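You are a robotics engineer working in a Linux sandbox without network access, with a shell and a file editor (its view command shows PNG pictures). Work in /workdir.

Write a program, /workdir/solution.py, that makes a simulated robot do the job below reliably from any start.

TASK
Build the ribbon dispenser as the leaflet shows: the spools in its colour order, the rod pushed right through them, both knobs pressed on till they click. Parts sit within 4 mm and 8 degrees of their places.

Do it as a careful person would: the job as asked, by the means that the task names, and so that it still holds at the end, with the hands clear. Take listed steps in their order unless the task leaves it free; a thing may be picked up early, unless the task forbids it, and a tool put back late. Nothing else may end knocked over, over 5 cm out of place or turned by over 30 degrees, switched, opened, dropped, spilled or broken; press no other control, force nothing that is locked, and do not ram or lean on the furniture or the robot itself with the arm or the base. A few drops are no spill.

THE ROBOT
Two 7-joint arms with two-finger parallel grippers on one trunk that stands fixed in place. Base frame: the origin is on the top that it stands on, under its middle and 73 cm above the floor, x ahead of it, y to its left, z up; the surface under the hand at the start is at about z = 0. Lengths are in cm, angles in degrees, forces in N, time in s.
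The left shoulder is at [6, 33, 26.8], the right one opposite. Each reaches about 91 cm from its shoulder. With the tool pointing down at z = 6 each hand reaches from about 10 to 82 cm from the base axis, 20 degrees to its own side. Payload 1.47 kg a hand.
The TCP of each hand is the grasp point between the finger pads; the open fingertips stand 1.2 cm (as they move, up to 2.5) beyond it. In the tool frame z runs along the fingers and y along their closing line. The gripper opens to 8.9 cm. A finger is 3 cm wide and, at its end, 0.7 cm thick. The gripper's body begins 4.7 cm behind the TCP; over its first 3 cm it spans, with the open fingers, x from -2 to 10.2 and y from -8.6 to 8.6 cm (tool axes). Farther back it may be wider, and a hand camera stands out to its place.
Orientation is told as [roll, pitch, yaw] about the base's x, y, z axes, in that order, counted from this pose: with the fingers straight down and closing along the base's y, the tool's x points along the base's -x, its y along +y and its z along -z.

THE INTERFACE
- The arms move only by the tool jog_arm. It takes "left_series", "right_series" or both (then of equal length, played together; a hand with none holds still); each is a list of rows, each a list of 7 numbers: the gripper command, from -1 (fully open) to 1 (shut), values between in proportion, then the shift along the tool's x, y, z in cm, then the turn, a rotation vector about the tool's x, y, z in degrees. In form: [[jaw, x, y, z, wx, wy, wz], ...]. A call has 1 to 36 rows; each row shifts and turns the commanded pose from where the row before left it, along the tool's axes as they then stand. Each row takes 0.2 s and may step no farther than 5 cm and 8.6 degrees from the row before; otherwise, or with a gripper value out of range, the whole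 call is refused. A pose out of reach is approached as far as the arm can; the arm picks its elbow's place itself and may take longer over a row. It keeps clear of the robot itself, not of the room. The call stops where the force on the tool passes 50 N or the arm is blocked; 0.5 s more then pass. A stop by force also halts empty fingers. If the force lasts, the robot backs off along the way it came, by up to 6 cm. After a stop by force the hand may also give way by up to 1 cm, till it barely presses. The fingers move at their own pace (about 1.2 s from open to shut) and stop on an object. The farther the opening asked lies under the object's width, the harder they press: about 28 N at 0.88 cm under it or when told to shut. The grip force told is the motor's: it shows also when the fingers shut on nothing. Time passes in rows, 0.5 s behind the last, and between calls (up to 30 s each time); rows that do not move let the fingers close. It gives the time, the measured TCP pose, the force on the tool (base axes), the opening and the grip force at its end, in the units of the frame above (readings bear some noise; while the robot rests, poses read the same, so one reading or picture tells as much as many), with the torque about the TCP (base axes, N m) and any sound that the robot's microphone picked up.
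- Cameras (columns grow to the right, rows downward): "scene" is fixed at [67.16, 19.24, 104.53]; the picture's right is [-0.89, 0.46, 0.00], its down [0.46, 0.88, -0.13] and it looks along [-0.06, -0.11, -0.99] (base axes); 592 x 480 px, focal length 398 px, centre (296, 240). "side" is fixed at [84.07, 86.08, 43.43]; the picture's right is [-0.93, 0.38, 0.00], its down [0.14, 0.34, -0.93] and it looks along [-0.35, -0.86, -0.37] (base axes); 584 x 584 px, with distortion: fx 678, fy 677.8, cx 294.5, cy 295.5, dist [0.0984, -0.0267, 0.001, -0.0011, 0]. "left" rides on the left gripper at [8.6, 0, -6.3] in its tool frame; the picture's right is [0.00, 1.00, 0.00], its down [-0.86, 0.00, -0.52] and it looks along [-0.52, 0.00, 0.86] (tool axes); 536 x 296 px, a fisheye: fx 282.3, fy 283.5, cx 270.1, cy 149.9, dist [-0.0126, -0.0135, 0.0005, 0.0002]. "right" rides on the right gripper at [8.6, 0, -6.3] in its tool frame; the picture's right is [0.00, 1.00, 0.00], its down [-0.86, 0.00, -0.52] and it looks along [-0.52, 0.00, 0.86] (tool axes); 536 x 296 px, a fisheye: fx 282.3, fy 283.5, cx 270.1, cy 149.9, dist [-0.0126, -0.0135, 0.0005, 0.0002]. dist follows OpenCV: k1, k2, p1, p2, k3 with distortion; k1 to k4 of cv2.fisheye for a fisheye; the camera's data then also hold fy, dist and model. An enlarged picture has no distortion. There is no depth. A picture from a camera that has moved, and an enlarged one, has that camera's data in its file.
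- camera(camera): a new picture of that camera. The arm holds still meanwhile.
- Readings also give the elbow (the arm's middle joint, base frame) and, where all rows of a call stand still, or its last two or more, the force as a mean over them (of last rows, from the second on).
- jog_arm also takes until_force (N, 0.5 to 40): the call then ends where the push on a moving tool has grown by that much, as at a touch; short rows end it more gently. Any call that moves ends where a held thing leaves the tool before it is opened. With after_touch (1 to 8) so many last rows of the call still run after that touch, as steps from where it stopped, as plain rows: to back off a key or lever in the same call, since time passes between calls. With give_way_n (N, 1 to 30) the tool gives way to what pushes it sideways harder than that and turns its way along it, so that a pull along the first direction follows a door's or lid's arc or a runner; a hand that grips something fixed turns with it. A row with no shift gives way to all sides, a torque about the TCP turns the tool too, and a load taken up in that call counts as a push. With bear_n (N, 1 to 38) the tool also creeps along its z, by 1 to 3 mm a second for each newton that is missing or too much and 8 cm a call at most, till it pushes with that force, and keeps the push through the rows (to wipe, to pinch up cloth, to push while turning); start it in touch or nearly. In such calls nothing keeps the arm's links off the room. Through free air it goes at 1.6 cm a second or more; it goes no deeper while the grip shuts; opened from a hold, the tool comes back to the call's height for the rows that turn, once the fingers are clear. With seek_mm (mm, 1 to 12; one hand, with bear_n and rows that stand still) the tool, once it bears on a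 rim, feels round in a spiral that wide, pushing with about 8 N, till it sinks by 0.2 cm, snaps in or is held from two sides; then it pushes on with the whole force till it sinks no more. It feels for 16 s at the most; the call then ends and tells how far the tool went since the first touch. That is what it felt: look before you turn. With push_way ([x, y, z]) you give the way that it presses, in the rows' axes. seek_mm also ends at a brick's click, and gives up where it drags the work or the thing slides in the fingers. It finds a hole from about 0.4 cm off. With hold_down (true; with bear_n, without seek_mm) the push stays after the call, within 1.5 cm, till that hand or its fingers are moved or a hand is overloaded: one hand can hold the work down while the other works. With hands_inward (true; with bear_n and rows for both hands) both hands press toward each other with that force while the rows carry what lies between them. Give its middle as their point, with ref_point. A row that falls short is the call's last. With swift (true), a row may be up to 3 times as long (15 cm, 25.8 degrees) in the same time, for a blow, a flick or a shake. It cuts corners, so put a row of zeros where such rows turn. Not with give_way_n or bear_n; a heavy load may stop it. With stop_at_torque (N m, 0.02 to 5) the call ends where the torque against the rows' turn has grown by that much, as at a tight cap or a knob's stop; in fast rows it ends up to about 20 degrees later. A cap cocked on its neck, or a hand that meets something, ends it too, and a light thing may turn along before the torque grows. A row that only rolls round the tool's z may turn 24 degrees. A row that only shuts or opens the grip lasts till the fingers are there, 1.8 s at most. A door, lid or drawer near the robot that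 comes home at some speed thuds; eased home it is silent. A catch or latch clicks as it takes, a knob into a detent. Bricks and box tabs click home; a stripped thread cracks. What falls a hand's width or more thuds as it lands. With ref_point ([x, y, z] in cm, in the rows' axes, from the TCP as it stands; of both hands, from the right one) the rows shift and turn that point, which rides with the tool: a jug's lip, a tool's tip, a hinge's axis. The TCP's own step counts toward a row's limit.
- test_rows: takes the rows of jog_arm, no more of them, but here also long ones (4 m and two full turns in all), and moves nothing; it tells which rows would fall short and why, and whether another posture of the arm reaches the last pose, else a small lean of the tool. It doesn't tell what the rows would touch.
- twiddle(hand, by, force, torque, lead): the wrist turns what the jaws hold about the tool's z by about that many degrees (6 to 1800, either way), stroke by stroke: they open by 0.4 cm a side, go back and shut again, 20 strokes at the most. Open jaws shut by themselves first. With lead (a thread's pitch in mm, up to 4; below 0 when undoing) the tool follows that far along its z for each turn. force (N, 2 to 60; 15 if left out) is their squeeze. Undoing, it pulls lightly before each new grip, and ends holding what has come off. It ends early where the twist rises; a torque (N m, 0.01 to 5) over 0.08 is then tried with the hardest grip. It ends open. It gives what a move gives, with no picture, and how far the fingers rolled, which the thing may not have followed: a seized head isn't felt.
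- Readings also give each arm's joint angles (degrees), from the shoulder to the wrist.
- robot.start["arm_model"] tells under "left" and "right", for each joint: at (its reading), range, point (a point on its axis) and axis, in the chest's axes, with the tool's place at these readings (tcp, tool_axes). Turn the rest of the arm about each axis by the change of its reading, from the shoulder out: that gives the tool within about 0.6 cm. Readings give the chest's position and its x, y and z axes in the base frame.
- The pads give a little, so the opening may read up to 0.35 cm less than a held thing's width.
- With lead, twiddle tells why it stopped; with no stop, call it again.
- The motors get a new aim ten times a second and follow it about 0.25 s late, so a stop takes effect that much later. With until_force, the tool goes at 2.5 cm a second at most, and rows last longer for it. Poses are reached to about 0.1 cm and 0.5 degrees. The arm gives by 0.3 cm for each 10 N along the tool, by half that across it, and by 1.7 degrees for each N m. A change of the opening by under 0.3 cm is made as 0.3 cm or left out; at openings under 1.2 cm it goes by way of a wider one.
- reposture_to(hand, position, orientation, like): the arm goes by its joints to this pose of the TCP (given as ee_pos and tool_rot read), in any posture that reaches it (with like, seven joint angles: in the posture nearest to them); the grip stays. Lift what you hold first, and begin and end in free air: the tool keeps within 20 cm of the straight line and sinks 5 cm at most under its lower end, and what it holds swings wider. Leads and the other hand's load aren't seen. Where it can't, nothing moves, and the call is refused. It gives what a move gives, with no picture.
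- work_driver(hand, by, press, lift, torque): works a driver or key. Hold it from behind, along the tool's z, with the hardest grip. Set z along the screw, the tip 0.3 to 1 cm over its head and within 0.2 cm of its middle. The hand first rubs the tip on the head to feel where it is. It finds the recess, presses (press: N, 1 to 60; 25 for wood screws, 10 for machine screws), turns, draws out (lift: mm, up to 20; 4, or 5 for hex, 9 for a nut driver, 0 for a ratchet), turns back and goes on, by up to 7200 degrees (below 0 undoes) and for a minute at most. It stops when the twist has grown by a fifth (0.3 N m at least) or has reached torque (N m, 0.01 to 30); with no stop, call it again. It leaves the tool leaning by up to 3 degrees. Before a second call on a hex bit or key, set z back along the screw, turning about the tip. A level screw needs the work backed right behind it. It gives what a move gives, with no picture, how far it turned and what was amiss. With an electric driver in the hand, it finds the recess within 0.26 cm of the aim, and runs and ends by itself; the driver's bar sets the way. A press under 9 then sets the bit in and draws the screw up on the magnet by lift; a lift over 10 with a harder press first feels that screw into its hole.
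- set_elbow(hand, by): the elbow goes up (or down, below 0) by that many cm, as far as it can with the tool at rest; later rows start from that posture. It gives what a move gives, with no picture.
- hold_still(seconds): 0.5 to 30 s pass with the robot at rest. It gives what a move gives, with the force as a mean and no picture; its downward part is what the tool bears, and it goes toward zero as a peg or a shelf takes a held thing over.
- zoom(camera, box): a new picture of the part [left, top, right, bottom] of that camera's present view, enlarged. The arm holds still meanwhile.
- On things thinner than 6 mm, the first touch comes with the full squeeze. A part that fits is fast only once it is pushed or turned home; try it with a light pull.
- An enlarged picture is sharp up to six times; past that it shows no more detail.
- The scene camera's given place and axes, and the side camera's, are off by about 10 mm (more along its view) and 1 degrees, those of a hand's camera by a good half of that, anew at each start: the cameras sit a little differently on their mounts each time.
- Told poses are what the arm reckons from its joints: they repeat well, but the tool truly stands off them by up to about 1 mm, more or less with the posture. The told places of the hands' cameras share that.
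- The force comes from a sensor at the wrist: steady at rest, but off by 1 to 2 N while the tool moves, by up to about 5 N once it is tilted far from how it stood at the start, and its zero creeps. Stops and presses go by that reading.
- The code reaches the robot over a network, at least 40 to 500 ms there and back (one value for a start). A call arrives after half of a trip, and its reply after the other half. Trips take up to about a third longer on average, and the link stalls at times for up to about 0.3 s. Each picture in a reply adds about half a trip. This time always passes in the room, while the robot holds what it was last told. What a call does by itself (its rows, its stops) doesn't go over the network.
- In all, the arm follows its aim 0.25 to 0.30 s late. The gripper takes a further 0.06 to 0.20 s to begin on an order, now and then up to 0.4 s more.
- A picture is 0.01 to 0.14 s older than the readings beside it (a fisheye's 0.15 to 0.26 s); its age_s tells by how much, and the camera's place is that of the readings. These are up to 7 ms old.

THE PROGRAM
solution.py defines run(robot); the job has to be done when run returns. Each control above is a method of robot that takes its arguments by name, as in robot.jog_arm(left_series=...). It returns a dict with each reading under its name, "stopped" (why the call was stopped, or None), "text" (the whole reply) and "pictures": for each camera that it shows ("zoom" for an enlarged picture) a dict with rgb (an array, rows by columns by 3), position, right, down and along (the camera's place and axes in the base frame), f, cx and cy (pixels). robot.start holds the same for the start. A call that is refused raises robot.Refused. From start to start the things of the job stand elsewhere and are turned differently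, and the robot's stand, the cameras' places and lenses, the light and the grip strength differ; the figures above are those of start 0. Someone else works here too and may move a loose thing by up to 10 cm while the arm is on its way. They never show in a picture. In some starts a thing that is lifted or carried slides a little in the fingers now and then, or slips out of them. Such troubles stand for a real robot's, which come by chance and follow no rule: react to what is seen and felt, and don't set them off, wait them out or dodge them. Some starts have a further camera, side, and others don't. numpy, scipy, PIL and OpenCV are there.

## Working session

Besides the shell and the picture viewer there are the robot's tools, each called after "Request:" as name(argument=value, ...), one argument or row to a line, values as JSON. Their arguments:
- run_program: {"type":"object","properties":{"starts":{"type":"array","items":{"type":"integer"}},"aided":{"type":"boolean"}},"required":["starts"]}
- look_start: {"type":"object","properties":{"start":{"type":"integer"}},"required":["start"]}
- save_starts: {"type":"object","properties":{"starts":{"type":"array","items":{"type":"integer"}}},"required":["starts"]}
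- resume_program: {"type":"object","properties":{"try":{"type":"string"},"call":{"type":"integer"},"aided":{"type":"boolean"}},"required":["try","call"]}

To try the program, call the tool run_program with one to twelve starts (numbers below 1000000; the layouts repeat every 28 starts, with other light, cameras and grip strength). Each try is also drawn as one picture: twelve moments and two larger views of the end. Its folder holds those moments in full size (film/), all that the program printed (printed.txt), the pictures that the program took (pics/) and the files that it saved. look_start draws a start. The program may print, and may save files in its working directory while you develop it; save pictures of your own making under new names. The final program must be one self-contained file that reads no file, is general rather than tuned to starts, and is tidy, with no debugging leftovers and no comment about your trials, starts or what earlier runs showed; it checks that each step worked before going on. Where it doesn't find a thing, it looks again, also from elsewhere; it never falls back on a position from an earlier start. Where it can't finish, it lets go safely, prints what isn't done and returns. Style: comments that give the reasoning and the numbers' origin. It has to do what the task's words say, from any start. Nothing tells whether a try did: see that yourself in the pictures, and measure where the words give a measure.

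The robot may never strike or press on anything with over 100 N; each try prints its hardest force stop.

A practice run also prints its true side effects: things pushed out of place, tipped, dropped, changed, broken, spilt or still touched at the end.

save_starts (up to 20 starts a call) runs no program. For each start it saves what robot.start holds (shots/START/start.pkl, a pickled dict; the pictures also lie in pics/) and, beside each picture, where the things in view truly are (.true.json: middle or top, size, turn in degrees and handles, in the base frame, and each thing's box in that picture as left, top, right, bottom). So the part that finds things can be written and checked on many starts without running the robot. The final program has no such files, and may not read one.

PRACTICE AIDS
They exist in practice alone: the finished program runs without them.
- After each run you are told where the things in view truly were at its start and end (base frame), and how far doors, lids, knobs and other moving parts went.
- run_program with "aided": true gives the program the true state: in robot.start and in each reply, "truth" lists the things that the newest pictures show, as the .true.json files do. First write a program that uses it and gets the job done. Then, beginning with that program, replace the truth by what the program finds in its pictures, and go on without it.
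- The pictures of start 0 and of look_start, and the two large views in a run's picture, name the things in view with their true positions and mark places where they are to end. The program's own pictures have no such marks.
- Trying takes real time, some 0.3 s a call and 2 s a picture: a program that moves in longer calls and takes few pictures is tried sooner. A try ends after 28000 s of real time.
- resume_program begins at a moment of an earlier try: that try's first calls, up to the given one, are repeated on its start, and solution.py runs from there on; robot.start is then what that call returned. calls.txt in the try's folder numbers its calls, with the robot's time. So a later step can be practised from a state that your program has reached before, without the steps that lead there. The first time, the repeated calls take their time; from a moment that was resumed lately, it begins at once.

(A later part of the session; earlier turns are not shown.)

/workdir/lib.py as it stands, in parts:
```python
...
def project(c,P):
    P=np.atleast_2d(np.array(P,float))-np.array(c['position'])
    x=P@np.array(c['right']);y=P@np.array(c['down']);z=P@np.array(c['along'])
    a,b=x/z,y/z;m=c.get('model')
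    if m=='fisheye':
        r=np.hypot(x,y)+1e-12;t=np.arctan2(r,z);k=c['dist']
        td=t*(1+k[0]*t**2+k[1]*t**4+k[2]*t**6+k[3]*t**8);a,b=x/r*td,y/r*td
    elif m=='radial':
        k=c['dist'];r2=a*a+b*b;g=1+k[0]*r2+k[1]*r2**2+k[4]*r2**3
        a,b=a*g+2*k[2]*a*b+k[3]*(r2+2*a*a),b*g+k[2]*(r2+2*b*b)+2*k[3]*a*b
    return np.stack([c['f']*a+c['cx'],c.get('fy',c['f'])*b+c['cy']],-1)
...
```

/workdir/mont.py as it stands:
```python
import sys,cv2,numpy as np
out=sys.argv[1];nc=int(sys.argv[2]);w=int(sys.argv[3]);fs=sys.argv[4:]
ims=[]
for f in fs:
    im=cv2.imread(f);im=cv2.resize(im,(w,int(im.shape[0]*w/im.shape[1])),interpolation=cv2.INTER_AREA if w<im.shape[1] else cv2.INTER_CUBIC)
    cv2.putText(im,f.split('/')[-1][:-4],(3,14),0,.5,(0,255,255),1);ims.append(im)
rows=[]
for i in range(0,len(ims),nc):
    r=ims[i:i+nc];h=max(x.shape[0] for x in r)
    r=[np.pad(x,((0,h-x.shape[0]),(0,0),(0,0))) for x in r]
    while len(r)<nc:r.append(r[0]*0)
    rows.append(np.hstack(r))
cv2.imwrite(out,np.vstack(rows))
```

View /workdir/v/a.png

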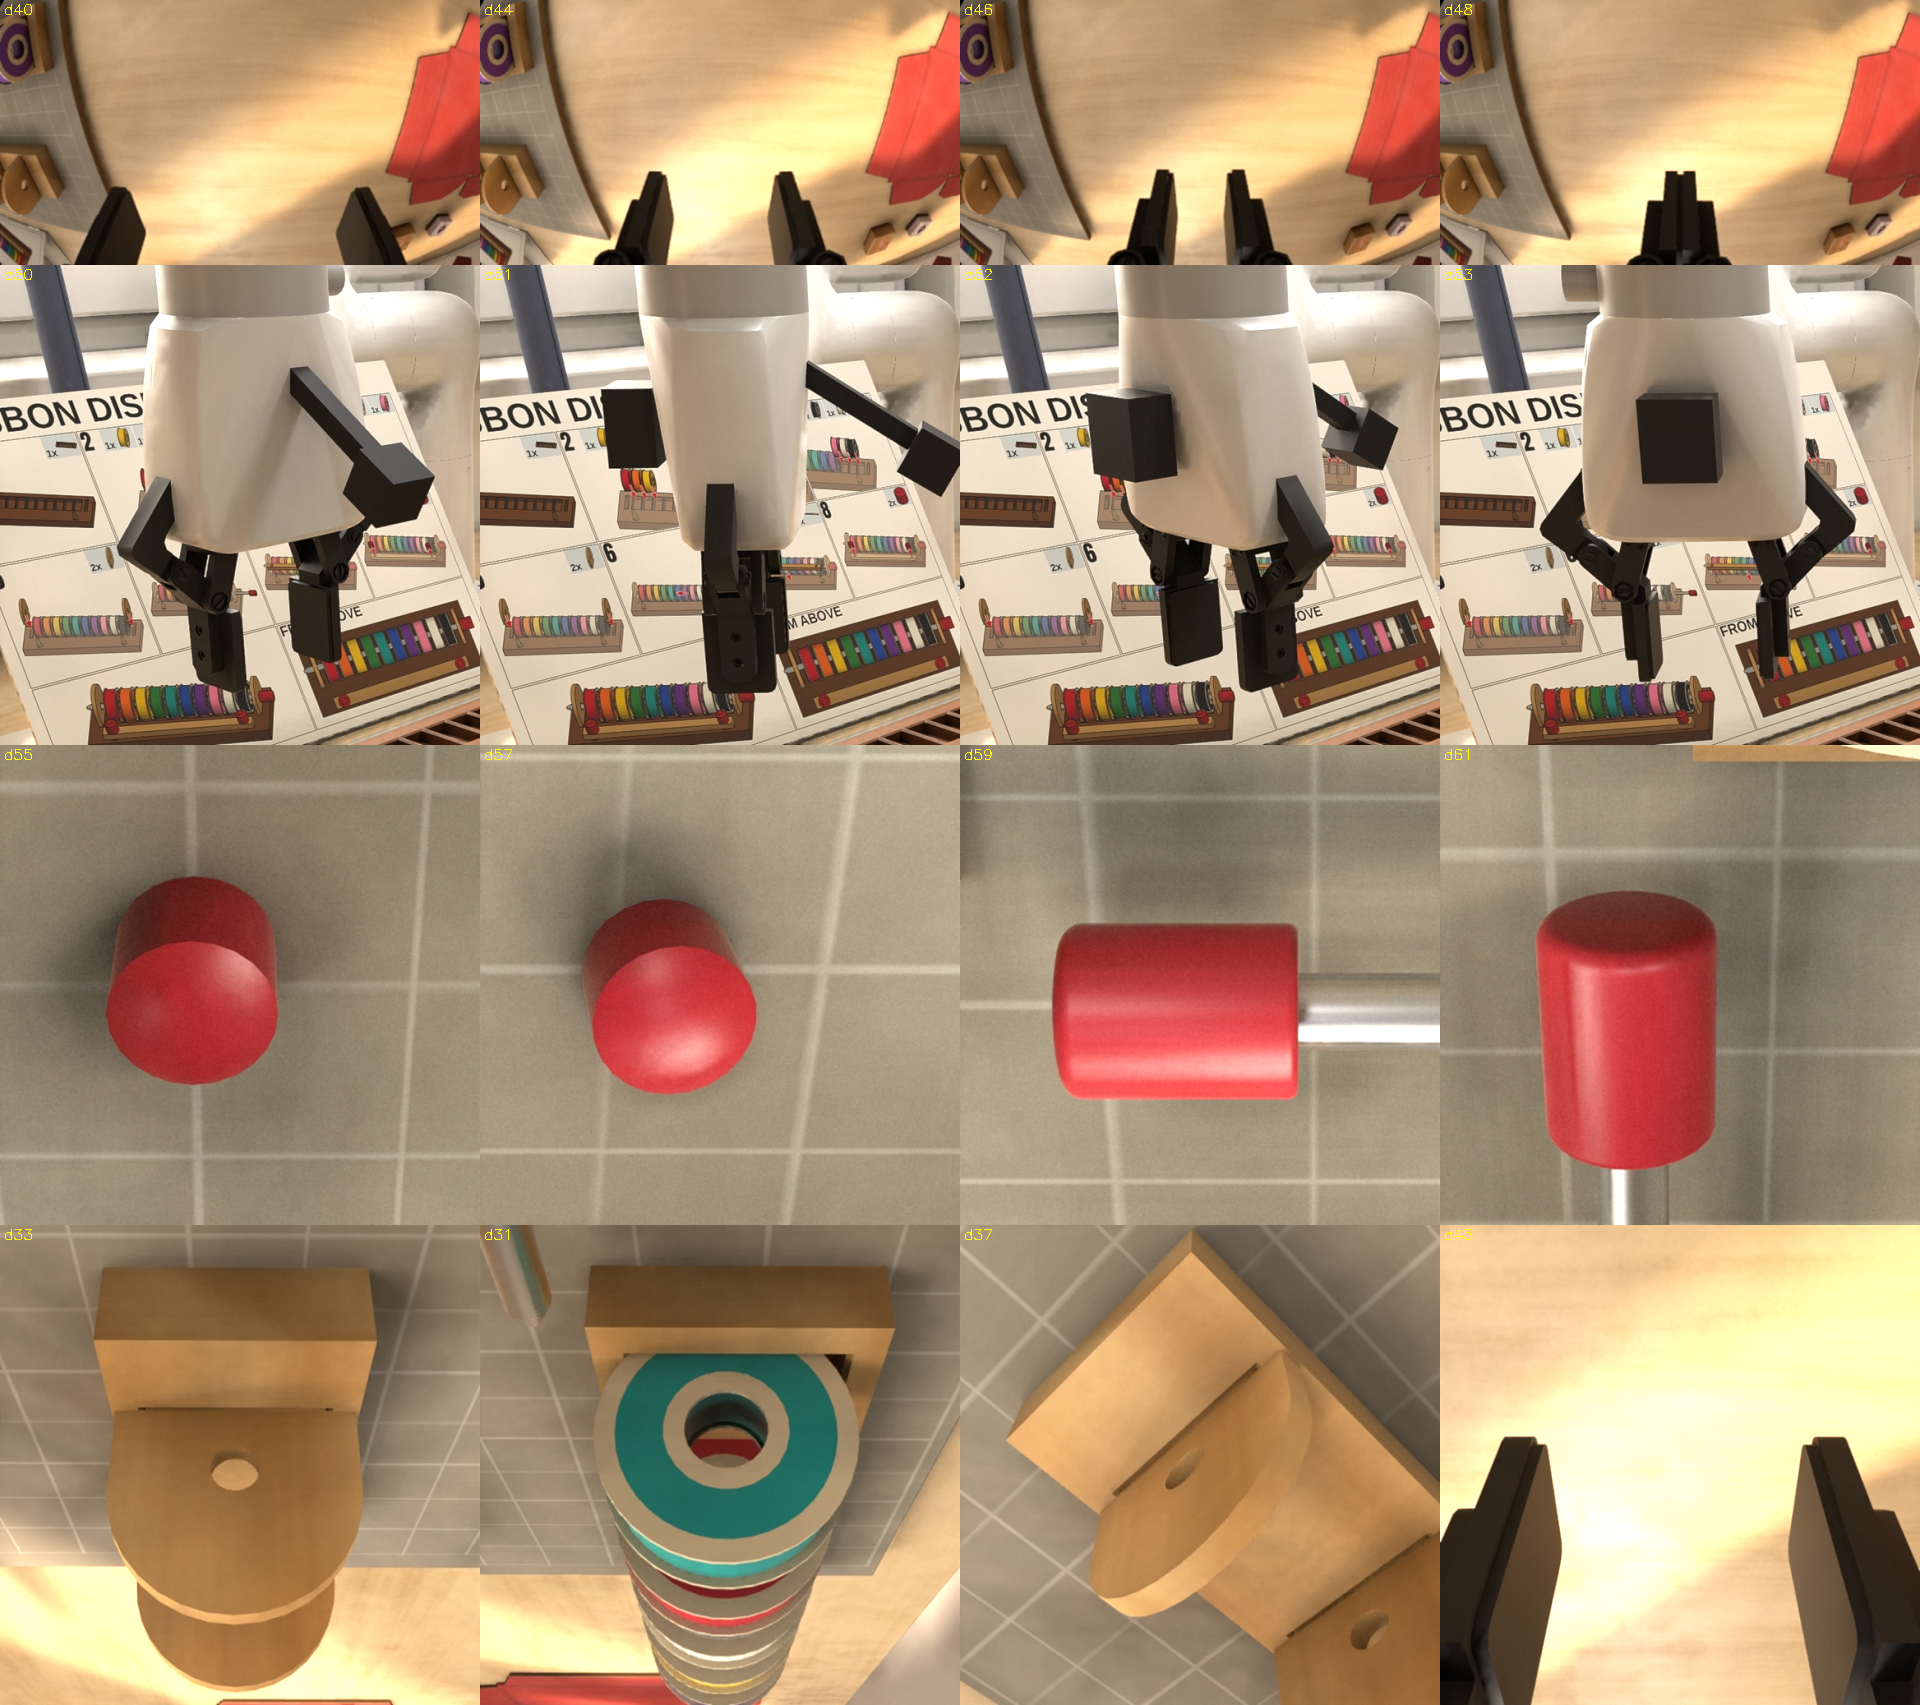

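```bash
cd /workdir; cat > a.py <<'E'
from lib import *
D=pickle.load(open('runs/006_start2/D.pkl','rb'))
def ortho(d,x0,x1,y0,y1,z,s=50):
    X,Y=np.meshgrid(np.arange(x0,x1,1/s),np.arange(y0,y1,1/s),indexing='ij')
    uv=project(d,np.stack([X.ravel(),Y.ravel(),X.ravel()*0+z],1)).astype(np.float32).reshape(*X.shape,2)
    im=cv2.remap(np.clip(d['rgb'][...,::-1]*1.8,0,255).astype(np.uint8),uv[...,0],uv[...,1],cv2.INTER_CUBIC)
    for y in range(y0,y1):
        cv2.line(im,((y-y0)*s,0),((y-y0)*s,8),(0,255,0));cv2.putText(im,str(y),((y-y0)*s-6,22),0,.4,(0,255,0))
    for x in range(x0,x1):
        cv2.line(im,(0,(x-x0)*s),(8,(x-x0)*s),(0,255,0));cv2.putText(im,str(x),(10,(x-x0)*s+4),0,.4,(0,255,0))
    return im
cv2.imwrite('v/a.png',np.vstack([ortho(D[8],36,51,-18,14,2.7),ortho(D[1],36,51,-18,14,2.7)]))
E
python3 a.py
```

```text
(no output)
```

View /workdir/v/a.png

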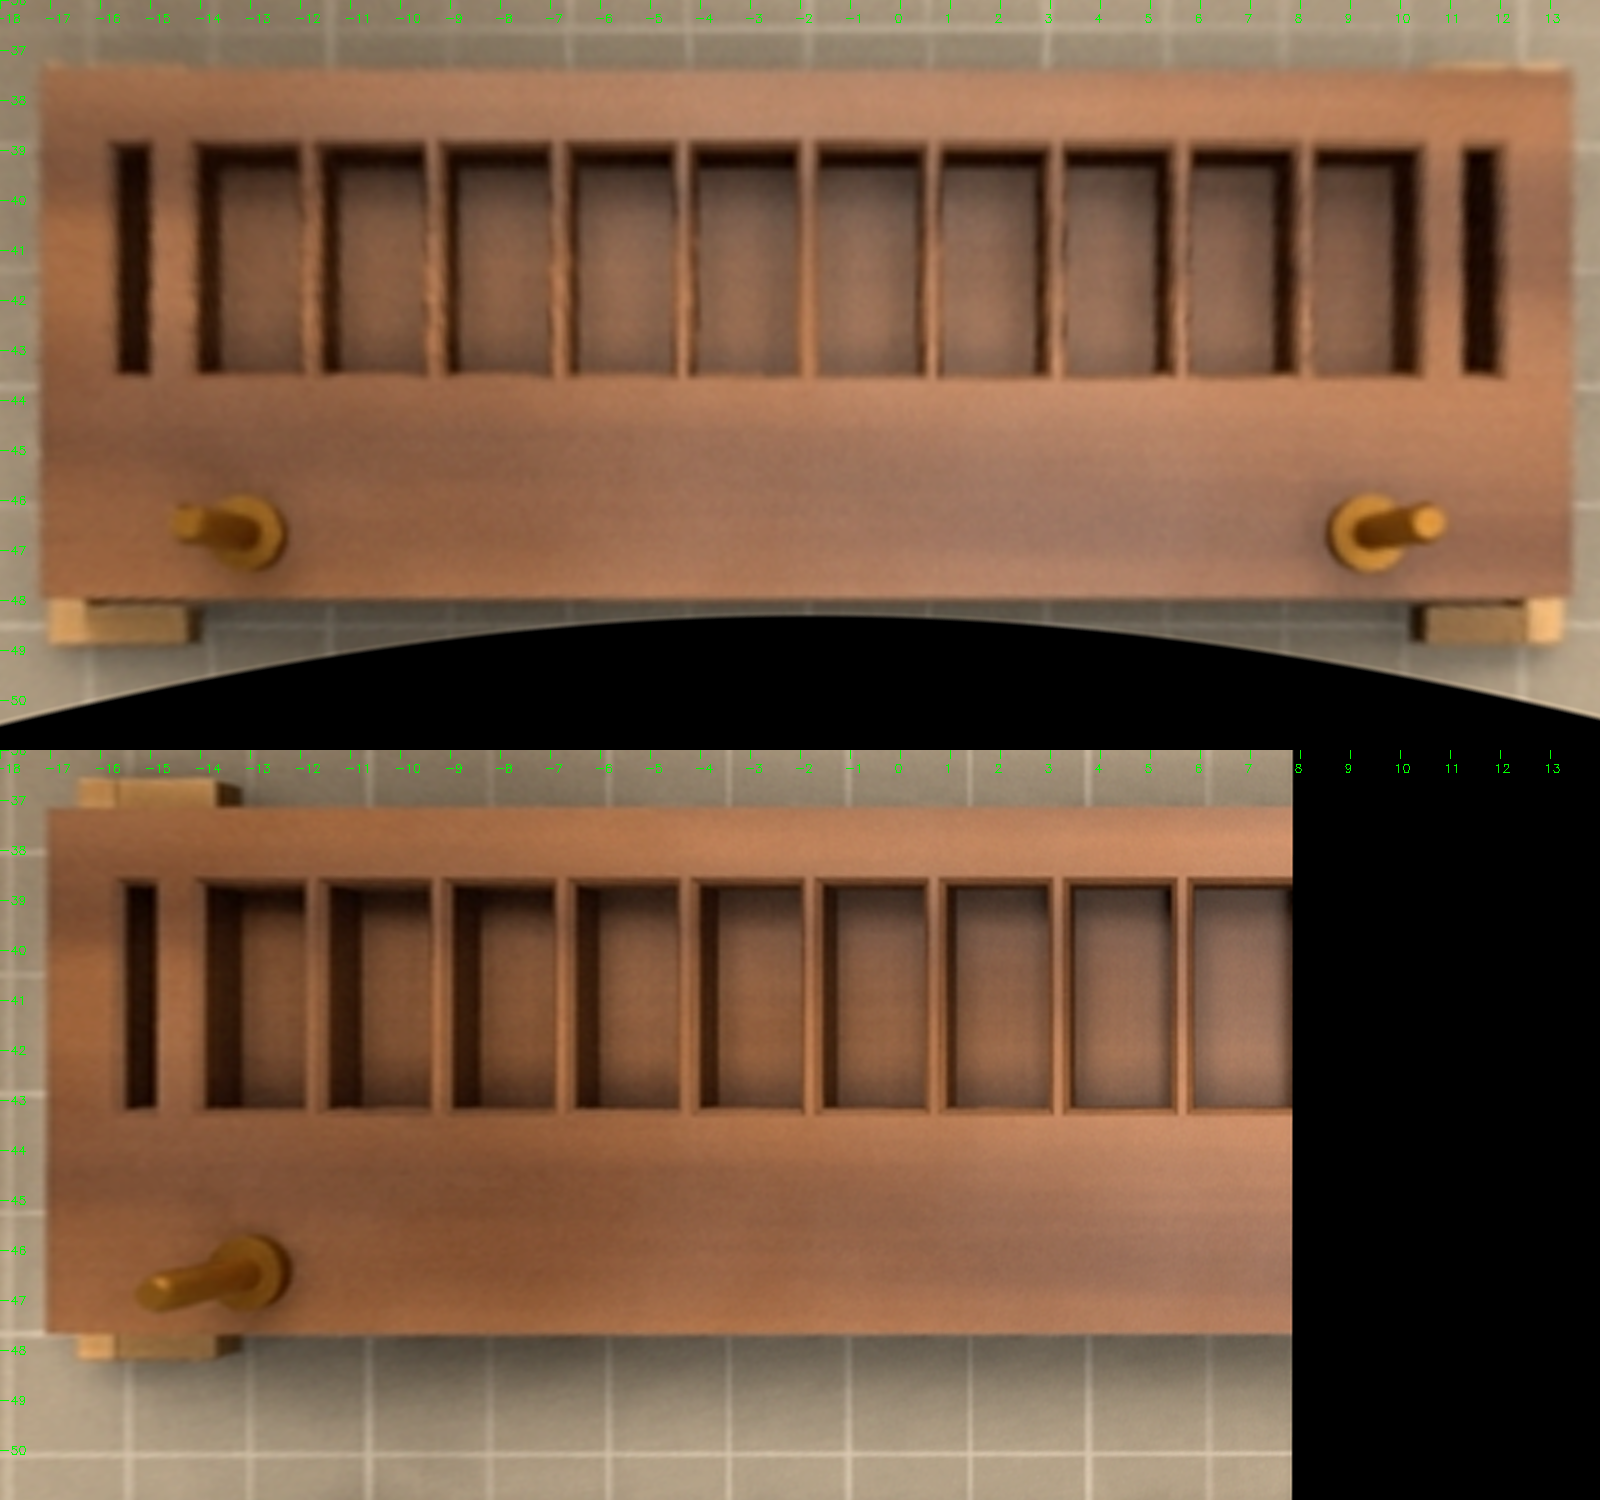

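```bash
cd /workdir; mkdir -p src; cat > src/a_geom.py <<'E'
import itertools

import cv2
import numpy as np
from scipy.spatial.transform import Rotation

X, Y, Z = np.eye(3)


# --------------------------------------------------------------------------------------------------
# Poses: 4 x 4 matrices, lengths in cm, angles in degrees
# --------------------------------------------------------------------------------------------------

def pose(point=(0, 0, 0), axes=np.eye(3)):
    frame = np.eye(4)
    frame[:3, :3], frame[:3, 3] = axes, point
    return frame


def shift(x=0.0, y=0.0, z=0.0):
    return pose((x, y, z))


def turn(axis, degrees=1.0):
    return pose(axes=Rotation.from_rotvec(np.multiply(axis, degrees), degrees=True).as_matrix())


def inverse(frame):
    return pose(-frame[:3, :3].T @ frame[:3, 3], frame[:3, :3].T)


def apply(frame, points):
    return np.asarray(points, float) @ frame[:3, :3].T + frame[:3, 3]


def nudge(step):
    """The pose for three shifts and a rotation vector."""
    return pose(step[:3]) @ turn(step[3:])


def difference(a, b):
    """The six numbers that nudge a into b, in a's axes."""
    step = inverse(a) @ b
    return np.r_[step[:3, 3], Rotation.from_matrix(step[:3, :3]).as_rotvec(degrees=True)]


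def apart(a, b):
    """Distance and angle between two poses."""
    step = difference(a, b)
    return np.linalg.norm(step[:3]), np.linalg.norm(step[3:])


def unit(vectors):
    return vectors / (np.linalg.norm(vectors, axis=-1, keepdims=True) + 1e-12)


def angle_between(a, b):
    return np.degrees(np.arccos(np.clip(unit(a) @ unit(b), -1, 1)))


def heading(vector):
    return np.degrees(np.arctan2(vector[1], vector[0]))
E
cat > src/b_shape.py <<'E'
# --------------------------------------------------------------------------------------------------
# Shapes: the edges a camera can see of a thing, and the solids that hide edges
# --------------------------------------------------------------------------------------------------

def box(low, high):
    return lambda p: np.all((p > low) & (p < high), axis=-1)


def cylinder(start, end, radius):
    start, span = np.array(start, float), np.subtract(end, start)
    length, axis = np.linalg.norm(span), unit(span)

    def inside(p):
        offset = p - start
        along = offset @ axis
        return (along > 0) & (along < length) & ((offset ** 2).sum(-1) - along ** 2 < radius ** 2)
    return inside


class Shape:
    """Edges sampled as points with tangents, round bodies whose outline depends on the eye, and solids."""

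    def __init__(self, spacing):
        self.spacing = spacing
        self.points, self.tangents = np.zeros((0, 3)), np.zeros((0, 3))
        self.rounds, self.solids, self.hollows = [], [], []

    def _stations(self, length):
        count = max(2, int(round(length / self.spacing)))
        return (np.arange(count)[:, None] + 0.5) / count

    def _line(self, start, end):
        span = np.subtract(end, start)
        points = start + self._stations(np.linalg.norm(span)) * span
        return points, np.tile(unit(span), (len(points), 1))

    def _add(self, points, tangents):
        self.points, self.tangents = np.vstack([self.points, points]), np.vstack([self.tangents, tangents])

    def lines(self, *corners):
        for start, end in zip(corners, corners[1:]):
            self._add(*self._line(start, end))

    def rectangle(self, x0, x1, y0, y1, z):
        self.lines((x0, y0, z), (x1, y0, z), (x1, y1, z), (x0, y1, z), (x0, y0, z))

    def circle(self, centre, axis, radius, sweep=360):
        """A circle about Y or Z, or its part from +X on (about Y: over the top)."""
        other = np.abs(np.cross(axis, X))
        angle = self._stations(np.radians(sweep) * radius) * np.radians(sweep)
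        self._add(centre + radius * (np.cos(angle) * X + np.sin(angle) * other),
                  np.cos(angle) * other - np.sin(angle) * X)

    def round(self, start, end, radius, end_radius=None):
        """A cylinder or a cone."""
        end_radius = radius if end_radius is None else end_radius
        self.rounds.append((np.array(start, float), np.array(end, float), radius, end_radius))
        self.solids.append(cylinder(start, end, min(radius, end_radius) - 0.01))

    def edges(self, eye):
        found = [(self.points, self.tangents)]
        for start, end, radius, end_radius in self.rounds:
            axis = unit(end - start)
            out = (eye - start) - ((eye - start) @ axis) * axis
            ratio = radius / np.linalg.norm(out)
            for side in (-1, 1) if ratio < 1 else ():
                normal = ratio * unit(out) + side * np.sqrt(1 - ratio ** 2) * np.cross(axis, unit(out))
                found.append(self._line(start + radius * normal, end + end_radius * normal))
        return [np.vstack(column) for column in zip(*found)]

    def contains(self, points):
        inside = np.zeros(points.shape[:-1], bool)
        for solid in self.solids:
            inside |= solid(points)
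        for hollow in self.hollows:
            inside[inside] = ~hollow(points[inside])
        return inside
E
cat > fitlib.py <<'E'
exec(open('src/a_geom.py').read());exec(open('src/b_shape.py').read())
import pickle
from lib import rpy
class View:
    def __init__(s,pic,mode='cam'):
        s.pic=pic;s.h,s.w=pic['rgb'].shape[:2]
        C=Rotation.from_matrix(np.stack([pic['right'],pic['down'],pic['along']],1)).as_matrix()
        s.told=pose(pic['position'],C)
        if mode=='tcp':
            M=pose([8.6,0,-6.33],Rotation.from_euler('zyx',[90,-31.1,0],degrees=True).as_matrix())
            s.told=pose(pic['p'],C@M[:3,:3].T)@M
        s.cam=s.told
        s.img=cv2.GaussianBlur(np.log(pic['rgb'].astype(np.float32)+15),(0,0),0.8)
    def project(s,P,cam=None):
        c=s.pic;q=apply(inverse(s.cam if cam is None else cam),P);x,y,z=q[...,0],q[...,1],np.maximum(q[...,2],1e-3)
        if c.get('model')=='fisheye':
            r=np.hypot(x,y)+1e-12;t=np.arctan2(r,z);k=c['dist'];g=t*(1+k[0]*t**2+k[1]*t**4+k[2]*t**6+k[3]*t**8)/r
        else: g=1/z
        return np.stack([c['f']*x*g+c['cx']-.5,c.get('fy',c['f'])*y*g+c['cy']-.5],-1)
    def visible(s,P,occ):
        d=s.cam[:3,3]-P;L=np.linalg.norm(d,axis=1,keepdims=True)
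        st=np.r_[0.03,0.06,0.1,np.arange(.2,3,.1),np.arange(3,25,.25)]
        Q=P[:,None]+unit(d)[:,None]*np.minimum(st,L)[...,None]
        ok=np.ones(len(P),bool)
        for sh,T in occ: ok&=~sh.contains(apply(inverse(T),Q)).any(1)
        uv=s.project(P)
        return ok&(uv>4).all(1)&(uv<[s.w-5,s.h-5]).all(1)
    def find(s,uv,n,reach):
        t=n[:,::-1]*[1,-1];k=np.arange(-np.ceil(reach)-1.5,np.ceil(reach)+1.6,.5)
        prof=0
        for a in (-1.5,0,1.5):
            g=(uv[:,None]+a*t[:,None]+k[None,:,None]*n[:,None]).astype(np.float32)
            prof=prof+cv2.remap(s.img,g[...,0],g[...,1],cv2.INTER_LINEAR,borderMode=cv2.BORDER_REPLICATE)/3
        G=np.linalg.norm(prof[:,2:]-prof[:,:-2],axis=2);k=k[2:-2]
        a,b,c=G[:,:-2],G[:,1:-1],G[:,2:]
        pk=(b>=a)&(b>c)&(b>0.02)
        sc=pk*np.minimum(b,.15)*np.exp(-2*(k/reach)**2)
        j=sc.argmax(1);i=np.arange(len(uv));a,b,c=a[i,j],b[i,j],c[i,j]
        off=k[j]+.25*(a-c)/np.minimum(a-2*b+c,-1e-9)
        ok=pk[i,j]
        return uv+np.where(ok,off,0)[:,None]*n,ok*np.minimum(b/.1,1)
def fingers(w):
    s=Shape(.3)
    for g in (-1,1):
        lo,hi=sorted([g*(w/2-.15),g*(w/2+1.5)]);s.solids.append(box([-1.8,lo,-5],[1.8,hi,2.8 if w<7 else 1.7]))
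    return s
MOUNT=pose([8.6,0,-6.33],Rotation.from_euler('zyx',[90,-31.1,0],degrees=True).as_matrix())
def solve(views,model,prm,free,reaches,extra=lambda p:[],prior={},draw=None):
    """model(prm)->(shape,T); view cam = told@nudge(prm[side+i]) shifted by prm[f'v{i}..']"""
    def cam(v,p):
        return shift(*[p.get(f'v{v.id}{a}',0) for a in 'xyz'])@v.told@nudge([p.get(v.pic['side']+str(i),0) for i in range(6)])
    for reach in reaches:
        sh,T=model(prm);obs=[]
        for v in views:
            v.cam=cam(v,prm);P,Tn=sh.edges(apply(inverse(T),v.cam[:3,3]));P=apply(T,P);Tn=Tn@T[:3,:3].T
            ok=v.visible(P,[(sh,T),(fingers(v.pic['w']),v.told@inverse(MOUNT))]+extra(prm))
            if ok.sum()<3: continue
            uv=v.project(P[ok]);t=unit(v.project(P[ok]+.01*Tn[ok])-uv);n=t[:,::-1]*[1,-1]
            sc=v.pic['f']/np.median(np.linalg.norm(P[ok]-v.cam[:3,3],axis=1));rp=max(reach*sc,2)
            q,w=v.find(uv,n,rp);obs.append((v,ok,q,n,w,rp,sc,uv))
        def res(p):
            sh,T=model(p);out=[]
            for v,ok,q,n,w,rp,sc,uv in obs:
                C=cam(v,p);P,_=sh.edges(apply(inverse(T),C[:3,3]))
                out.append(((v.project(apply(T,P[ok]),C)-q)*n).sum(1))
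            return np.concatenate(out)
        r=res(prm);J=np.stack([(res({**prm,k:prm.get(k,0)+1e-6})-r)/1e-6 for k in free],1)
        w0=np.concatenate([o[4] for o in obs]);rp=np.concatenate([o[4]*0+o[5] for o in obs])
        x=np.array([prm.get(k,0) for k in free]);pr=np.array([1/prior[k]**2 if k in prior else 0 for k in free])
        dx=np.zeros(len(free))
        for it in range(8):
            w=w0/(1+((r+J@dx)/(rp*(.6 if it<2 else .25)))**2)**2
            dx=-np.linalg.solve(J.T@(J*w[:,None])+np.diag(pr+1),J.T@(w*r)+pr*x)
        prm={**prm,**dict(zip(free,x+dx))}
    print('per view med err mm',[round(float(np.median(np.abs(((uv-q)*n).sum(1))[w>0])/sc*10),2) for v,ok,q,n,w,rp,sc,uv in obs])
    for v,ok,q,n,w,rp,sc,uv in obs:
        im=cv2.resize(np.clip(v.pic['rgb'][...,::-1]*1.6,0,255).astype(np.uint8),None,fx=2,fy=2)
        for p,ww in zip(uv,w): cv2.circle(im,tuple(np.round((p*2+.5)*8).astype(int)),14,(0,255,0) if ww>0 else (255,0,255),-1,cv2.LINE_AA,3)
        cv2.imwrite(f'v/f{v.id:02d}.png',im)
    return prm
def show(p,keys): print({k:round(float(p[k]),3) for k in keys})
def load(D,ids,mode='cam'):
    out=[]
    for i in ids: v=View(D[i],mode);v.id=i;out.append(v)
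    return out
E
cat > meas1.py <<'E'
from fitlib import *
D=pickle.load(open('runs/006_start2/D.pkl','rb'))
def base(p,pins=True):
    s=Shape(.4)
    s.rectangle(p['x0'],p['x1'],-p['hl'],p['hl'],0)
    for y,hx,hy,c in [((i-4.5)*p['pitch'],p['px'],p['py'],p['c']) for i in range(10)]+[(g*p['sy0'],p['sx'],p['sy'],p['c2']) for g in (-1,1)]:
        s.rectangle(-hx,hx,y-hy,y+hy,-p['cz'])
        if p['fine']: s.rectangle(-hx-c,hx+c,y-hy-c,y+hy+c,0)
        s.hollows.append(box([-hx-c,y-hy-c,-1],[hx+c,y+hy+c,1]))
    s.solids.append(box([p['x0'],-p['hl'],-2],[p['x1'],p['hl'],0]))
    if p['fine']:
      for g in (-1,1):
        o=np.array([p['pinx'],g*p['piny'],0])
        s.circle(o+Z*p['ch'],Z,p['cr']);s.round(o,o+Z*p['ch'],p['cr'])
        s.round(o+Z*p['ch'],o+Z*(p['ph']-.35),p['pr']);s.circle(o+Z*p['ph'],Z,p['tr']);s.circle(o+Z*p['ph'],Z,p['tr'],359)
    return s,shift(p['x'],p['y'],p['z'])@turn(Z,p['yaw'])
p=dict(x=41.3,y=-1.9,z=3.3,yaw=0,x0=-3.7,x1=6.5,hl=14.9,pitch=2.4,px=2.2,py=1.0,c=.12,c2=.12,cz=.12,sy0=13.1,sx=2.2,sy=.35,pinx=5.3,piny=10.8,ch=.4,cr=.7,ph=2.6,pr=.33,tr=.22,fine=0)
he=[f'right{i}' for i in range(6)]
V=load(D,[0,8,1,9,6,10,16,18])
p=solve(V,base,p,['x','y','yaw']+he[:3],[.8,.8,.6,.6,.4,.4]);show(p,['x','y','yaw']+he[:3])
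p=solve(V,base,p,['x','y','yaw','x0','x1','hl','sy0']+he,[.4,.3,.3,.2]);show(p,p)
p0=p
for mode in ('tcp','cam'):
    V=load(D,range(1,20,2),mode);fr=['x','y','z','yaw','x0','x1','hl','sy0','pitch','px','py','sx','sy']+he
    p=solve(V,base,p0,fr,[.3,.2,.2,.15,.1]);show(p,fr)
    vk=[f'v{v.id}{a}' for v in V for a in 'xyz'];p['fine']=1
    fr2=fr+['pinx','piny','ch','cr','ph','pr','tr']
    p=solve(V,base,p,fr2[-7:],[.3,.2,.2,.1])
    fr2+=['c','c2','cz']
    p=solve(V,base,p,fr2+vk,[.08,.06,.06,.05,.05],prior={k:.01 for k in vk});show(p,fr2);print(np.round([p[k] for k in vk],3).reshape(-1,3).T)
pickle.dump(p,open('p_base.pkl','wb'))
E
time python3 meas1.py; python3 mont.py v/a.png 2 900 v/f{03,07,13,17}.png
```

```text
per view med err mm [0.42, 0.4, 0.35, 0.19, 0.65, 0.81, 0.82, 0.55]
{'x': 40.987, 'y': -1.945, 'yaw': -0.021, 'right0': 0.009, 'right1': 0.255, 'right2': 0.427}Traceback (most recent call last):
  File "/workdir/meas1.py", line 21, in <module>
    p=solve(V,base,p,['x','y','yaw','x0','x1','hl','sy0']+he,[.4,.3,.3,.2]);show(p,p)
  File "/workdir/fitlib.py", line 67, in solve
    r=res(prm);J=np.stack([(res({**prm,k:prm.get(k,0)+1e-6})-r)/1e-6 for k in free],1)
                            ~~~^^^^^^^^^^^^^^^^^^^^^^^^^^^^^
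  File "/workdir/fitlib.py", line 65, in res
    out.append(((v.project(apply(T,P[ok]),C)-q)*n).sum(1))
                                   ~^^^^
IndexError: boolean index did not match indexed array along axis 0; size of axis is 572 but size of corresponding boolean axis is 570

real	0m1.605s
user	0m1.647s
sys	0m0.164s
[ WARN:0@0.008] global loadsave.cpp:275 findDecoder imread_('v/f03.png'): can't open/read file: check file path/integrity
Traceback (most recent call last):
  File "/workdir/mont.py", line 5, in <module>
    im=cv2.imread(f);im=cv2.resize(im,(w,int(im.shape[0]*w/im.shape[1])),interpolation=cv2.INTER_AREA if w<im.shape[1] else cv2.INTER_CUBIC)
                                             ^^^^^^^^
AttributeError: 'NoneType' object has no attribute 'shape'
```

View /workdir/v/a.png

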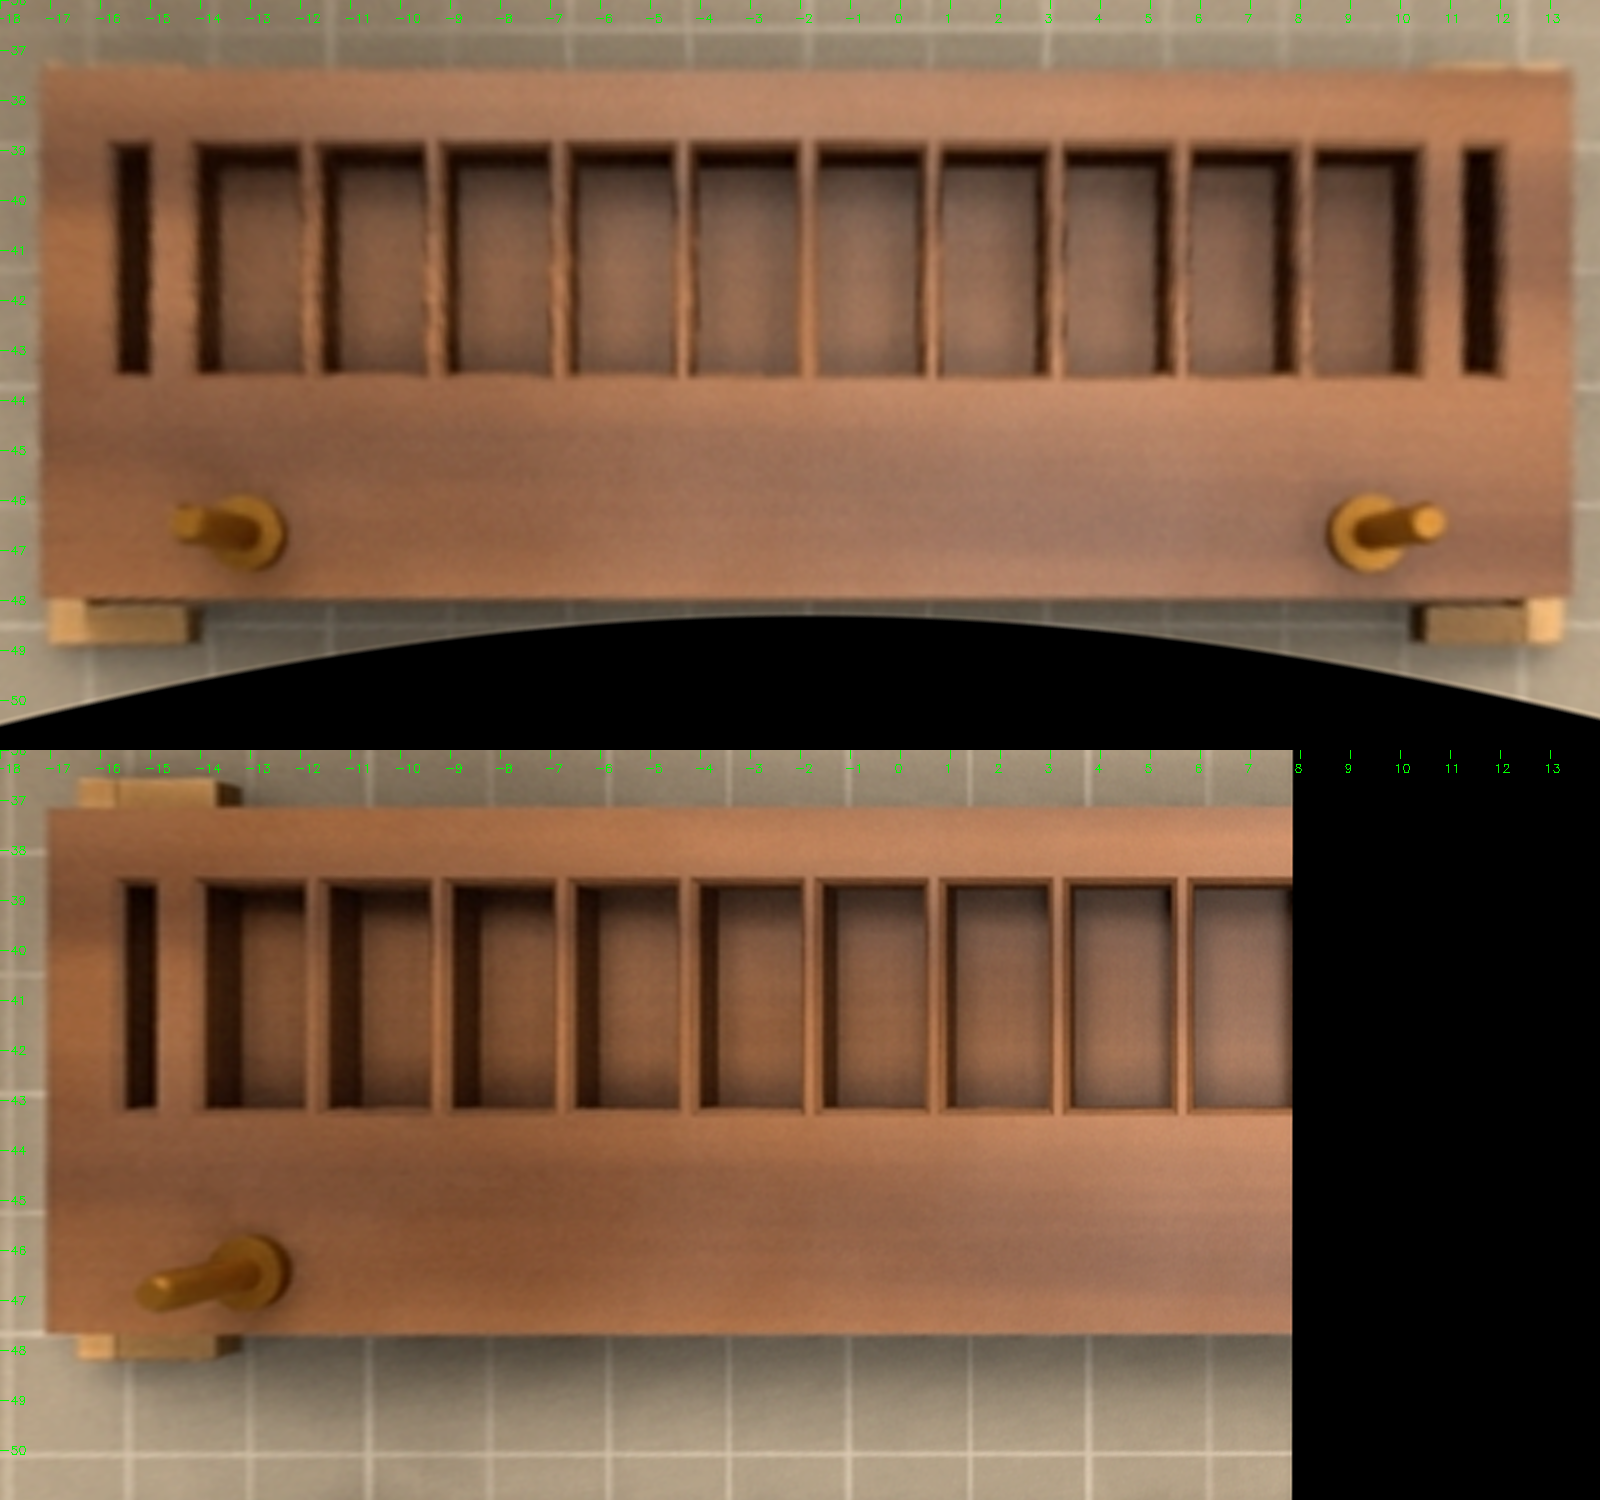

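```bash
cd /workdir; rm v/a.png; sed -i 's/s=Shape(.4)/s=Shape(.40137)/' meas1.py; time python3 meas1.py && python3 mont.py v/a.png 2 700 v/f{03,07,13,17}.png
```

```text
per view med err mm [0.42, 0.4, 0.35, 0.19, 0.65, 0.81, 0.82, 0.55]
{'x': 40.987, 'y': -1.945, 'yaw': -0.021, 'right0': 0.009, 'right1': 0.255, 'right2': 0.427}
per view med err mm [0.38, 0.37, 0.29, 0.27, 0.33, 0.5, 0.82, 0.36]
{'x': 41.005, 'y': -1.94, 'z': 3.3, 'yaw': -0.077, 'x0': -3.672, 'x1': 6.45, 'hl': 14.627, 'pitch': 2.4, 'px': 2.2, 'py': 1.0, 'c': 0.12, 'c2': 0.12, 'cz': 0.12, 'sy0': 12.91, 'sx': 2.2, 'sy': 0.35, 'pinx': 5.3, 'piny': 10.8, 'ch': 0.4, 'cr': 0.7, 'ph': 2.6, 'pr': 0.33, 'tr': 0.22, 'fine': 0.0, 'right0': 0.061, 'right1': 0.148, 'right2': 0.604, 'right3': -0.153, 'right4': -0.174, 'right5': 0.019}
per view med err mm [0.17, 0.11, 0.06, 0.21, 0.25, 0.15, 0.2, 0.21, 0.06, 0.16]
{'x': 41.019, 'y': -2.007, 'z': 3.325, 'yaw': -0.007, 'x0': -3.544, 'x1': 6.526, 'hl': 14.532, 'sy0': 12.822, 'pitch': 2.38, 'px': 2.233, 'py': 1.05, 'sx': 2.229, 'sy': 0.317, 'right0': 0.063, 'right1': 0.138, 'right2': 0.698, 'right3': 0.009, 'right4': -0.164, 'right5': -0.005}
per view med err mm [0.45, 0.12, 0.1, 0.28, 0.46, 0.17, 0.28, 0.22, 0.08, 0.16]
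per view med err mm [0.38, 0.06, 0.05, 0.06, 0.32, 0.06, 0.11, 0.1, 0.04, 0.06]
{'x': 41.019, 'y': -2.008, 'z': 3.316, 'yaw': -0.036, 'x0': -3.551, 'x1': 6.538, 'hl': 14.549, 'sy0': 12.834, 'pitch': 2.383, 'px': 2.238, 'py': 1.068, 'sx': 2.236, 'sy': 0.317, 'right0': 0.062, 'right1': 0.143, 'right2': 0.668, 'right3': 0.039, 'right4': -0.15, 'right5': 0.027, 'pinx': 5.324, 'piny': 10.558, 'ch': 0.328, 'cr': 0.686, 'ph': 2.955, 'pr': 0.327, 'tr': 0.025, 'c': 0.123, 'c2': 0.126, 'cz': 0.125}
[[-0.001 -0.013  0.    -0.01  -0.008 -0.002  0.005  0.007  0.005  0.016]
 [ 0.007  0.005  0.008 -0.024 -0.016  0.004  0.002 -0.    -0.001  0.015]
 [-0.003 -0.007 -0.009  0.002 -0.001  0.005  0.007  0.003 -0.005  0.008]]
per view med err mm [0.15, 0.09, 0.11, 0.15, 0.29, 0.19, 0.15, 0.16, 0.12, 0.14]
{'x': 41.001, 'y': -1.924, 'z': 3.234, 'yaw': -0.036, 'x0': -3.619, 'x1': 6.424, 'hl': 14.519, 'sy0': 12.811, 'pitch': 2.379, 'px': 2.144, 'py': 1.042, 'sx': 2.14, 'sy': 0.315, 'right0': 0.081, 'right1': 0.096, 'right2': 0.804, 'right3': -0.032, 'right4': -0.204, 'right5': -0.007}
per view med err mm [0.27, 0.12, 0.12, 0.16, 0.43, 0.17, 0.15, 0.21, 0.13, 0.18]
per view med err mm [0.26, 0.06, 0.05, 0.05, 0.29, 0.07, 0.06, 0.09, 0.04, 0.07]
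{'x': 40.997, 'y': -1.93, 'z': 3.208, 'yaw': -0.063, 'x0': -3.628, 'x1': 6.454, 'hl': 14.538, 'sy0': 12.825, 'pitch': 2.381, 'px': 2.159, 'py': 1.068, 'sx': 2.156, 'sy': 0.317, 'right0': 0.068, 'right1': 0.106, 'right2': 0.753, 'right3': 0.06, 'right4': -0.153, 'right5': 0.055, 'pinx': 5.323, 'piny': 10.697, 'ch': 0.302, 'cr': 0.542, 'ph': 2.727, 'pr': 0.335, 'tr': 0.082, 'c': 0.122, 'c2': 0.126, 'cz': 0.127}
[[-0.006  0.004  0.004 -0.006 -0.029 -0.005  0.016  0.015 -0.014  0.021]
 [ 0.023 -0.011 -0.005 -0.009 -0.024  0.002  0.004  0.022 -0.003  0.   ]
 [-0.    -0.008  0.008  0.012 -0.001  0.025  0.001 -0.004 -0.016 -0.016]]
real	0m17.242s
user	0m19.013s
sys	0m0.389s
```

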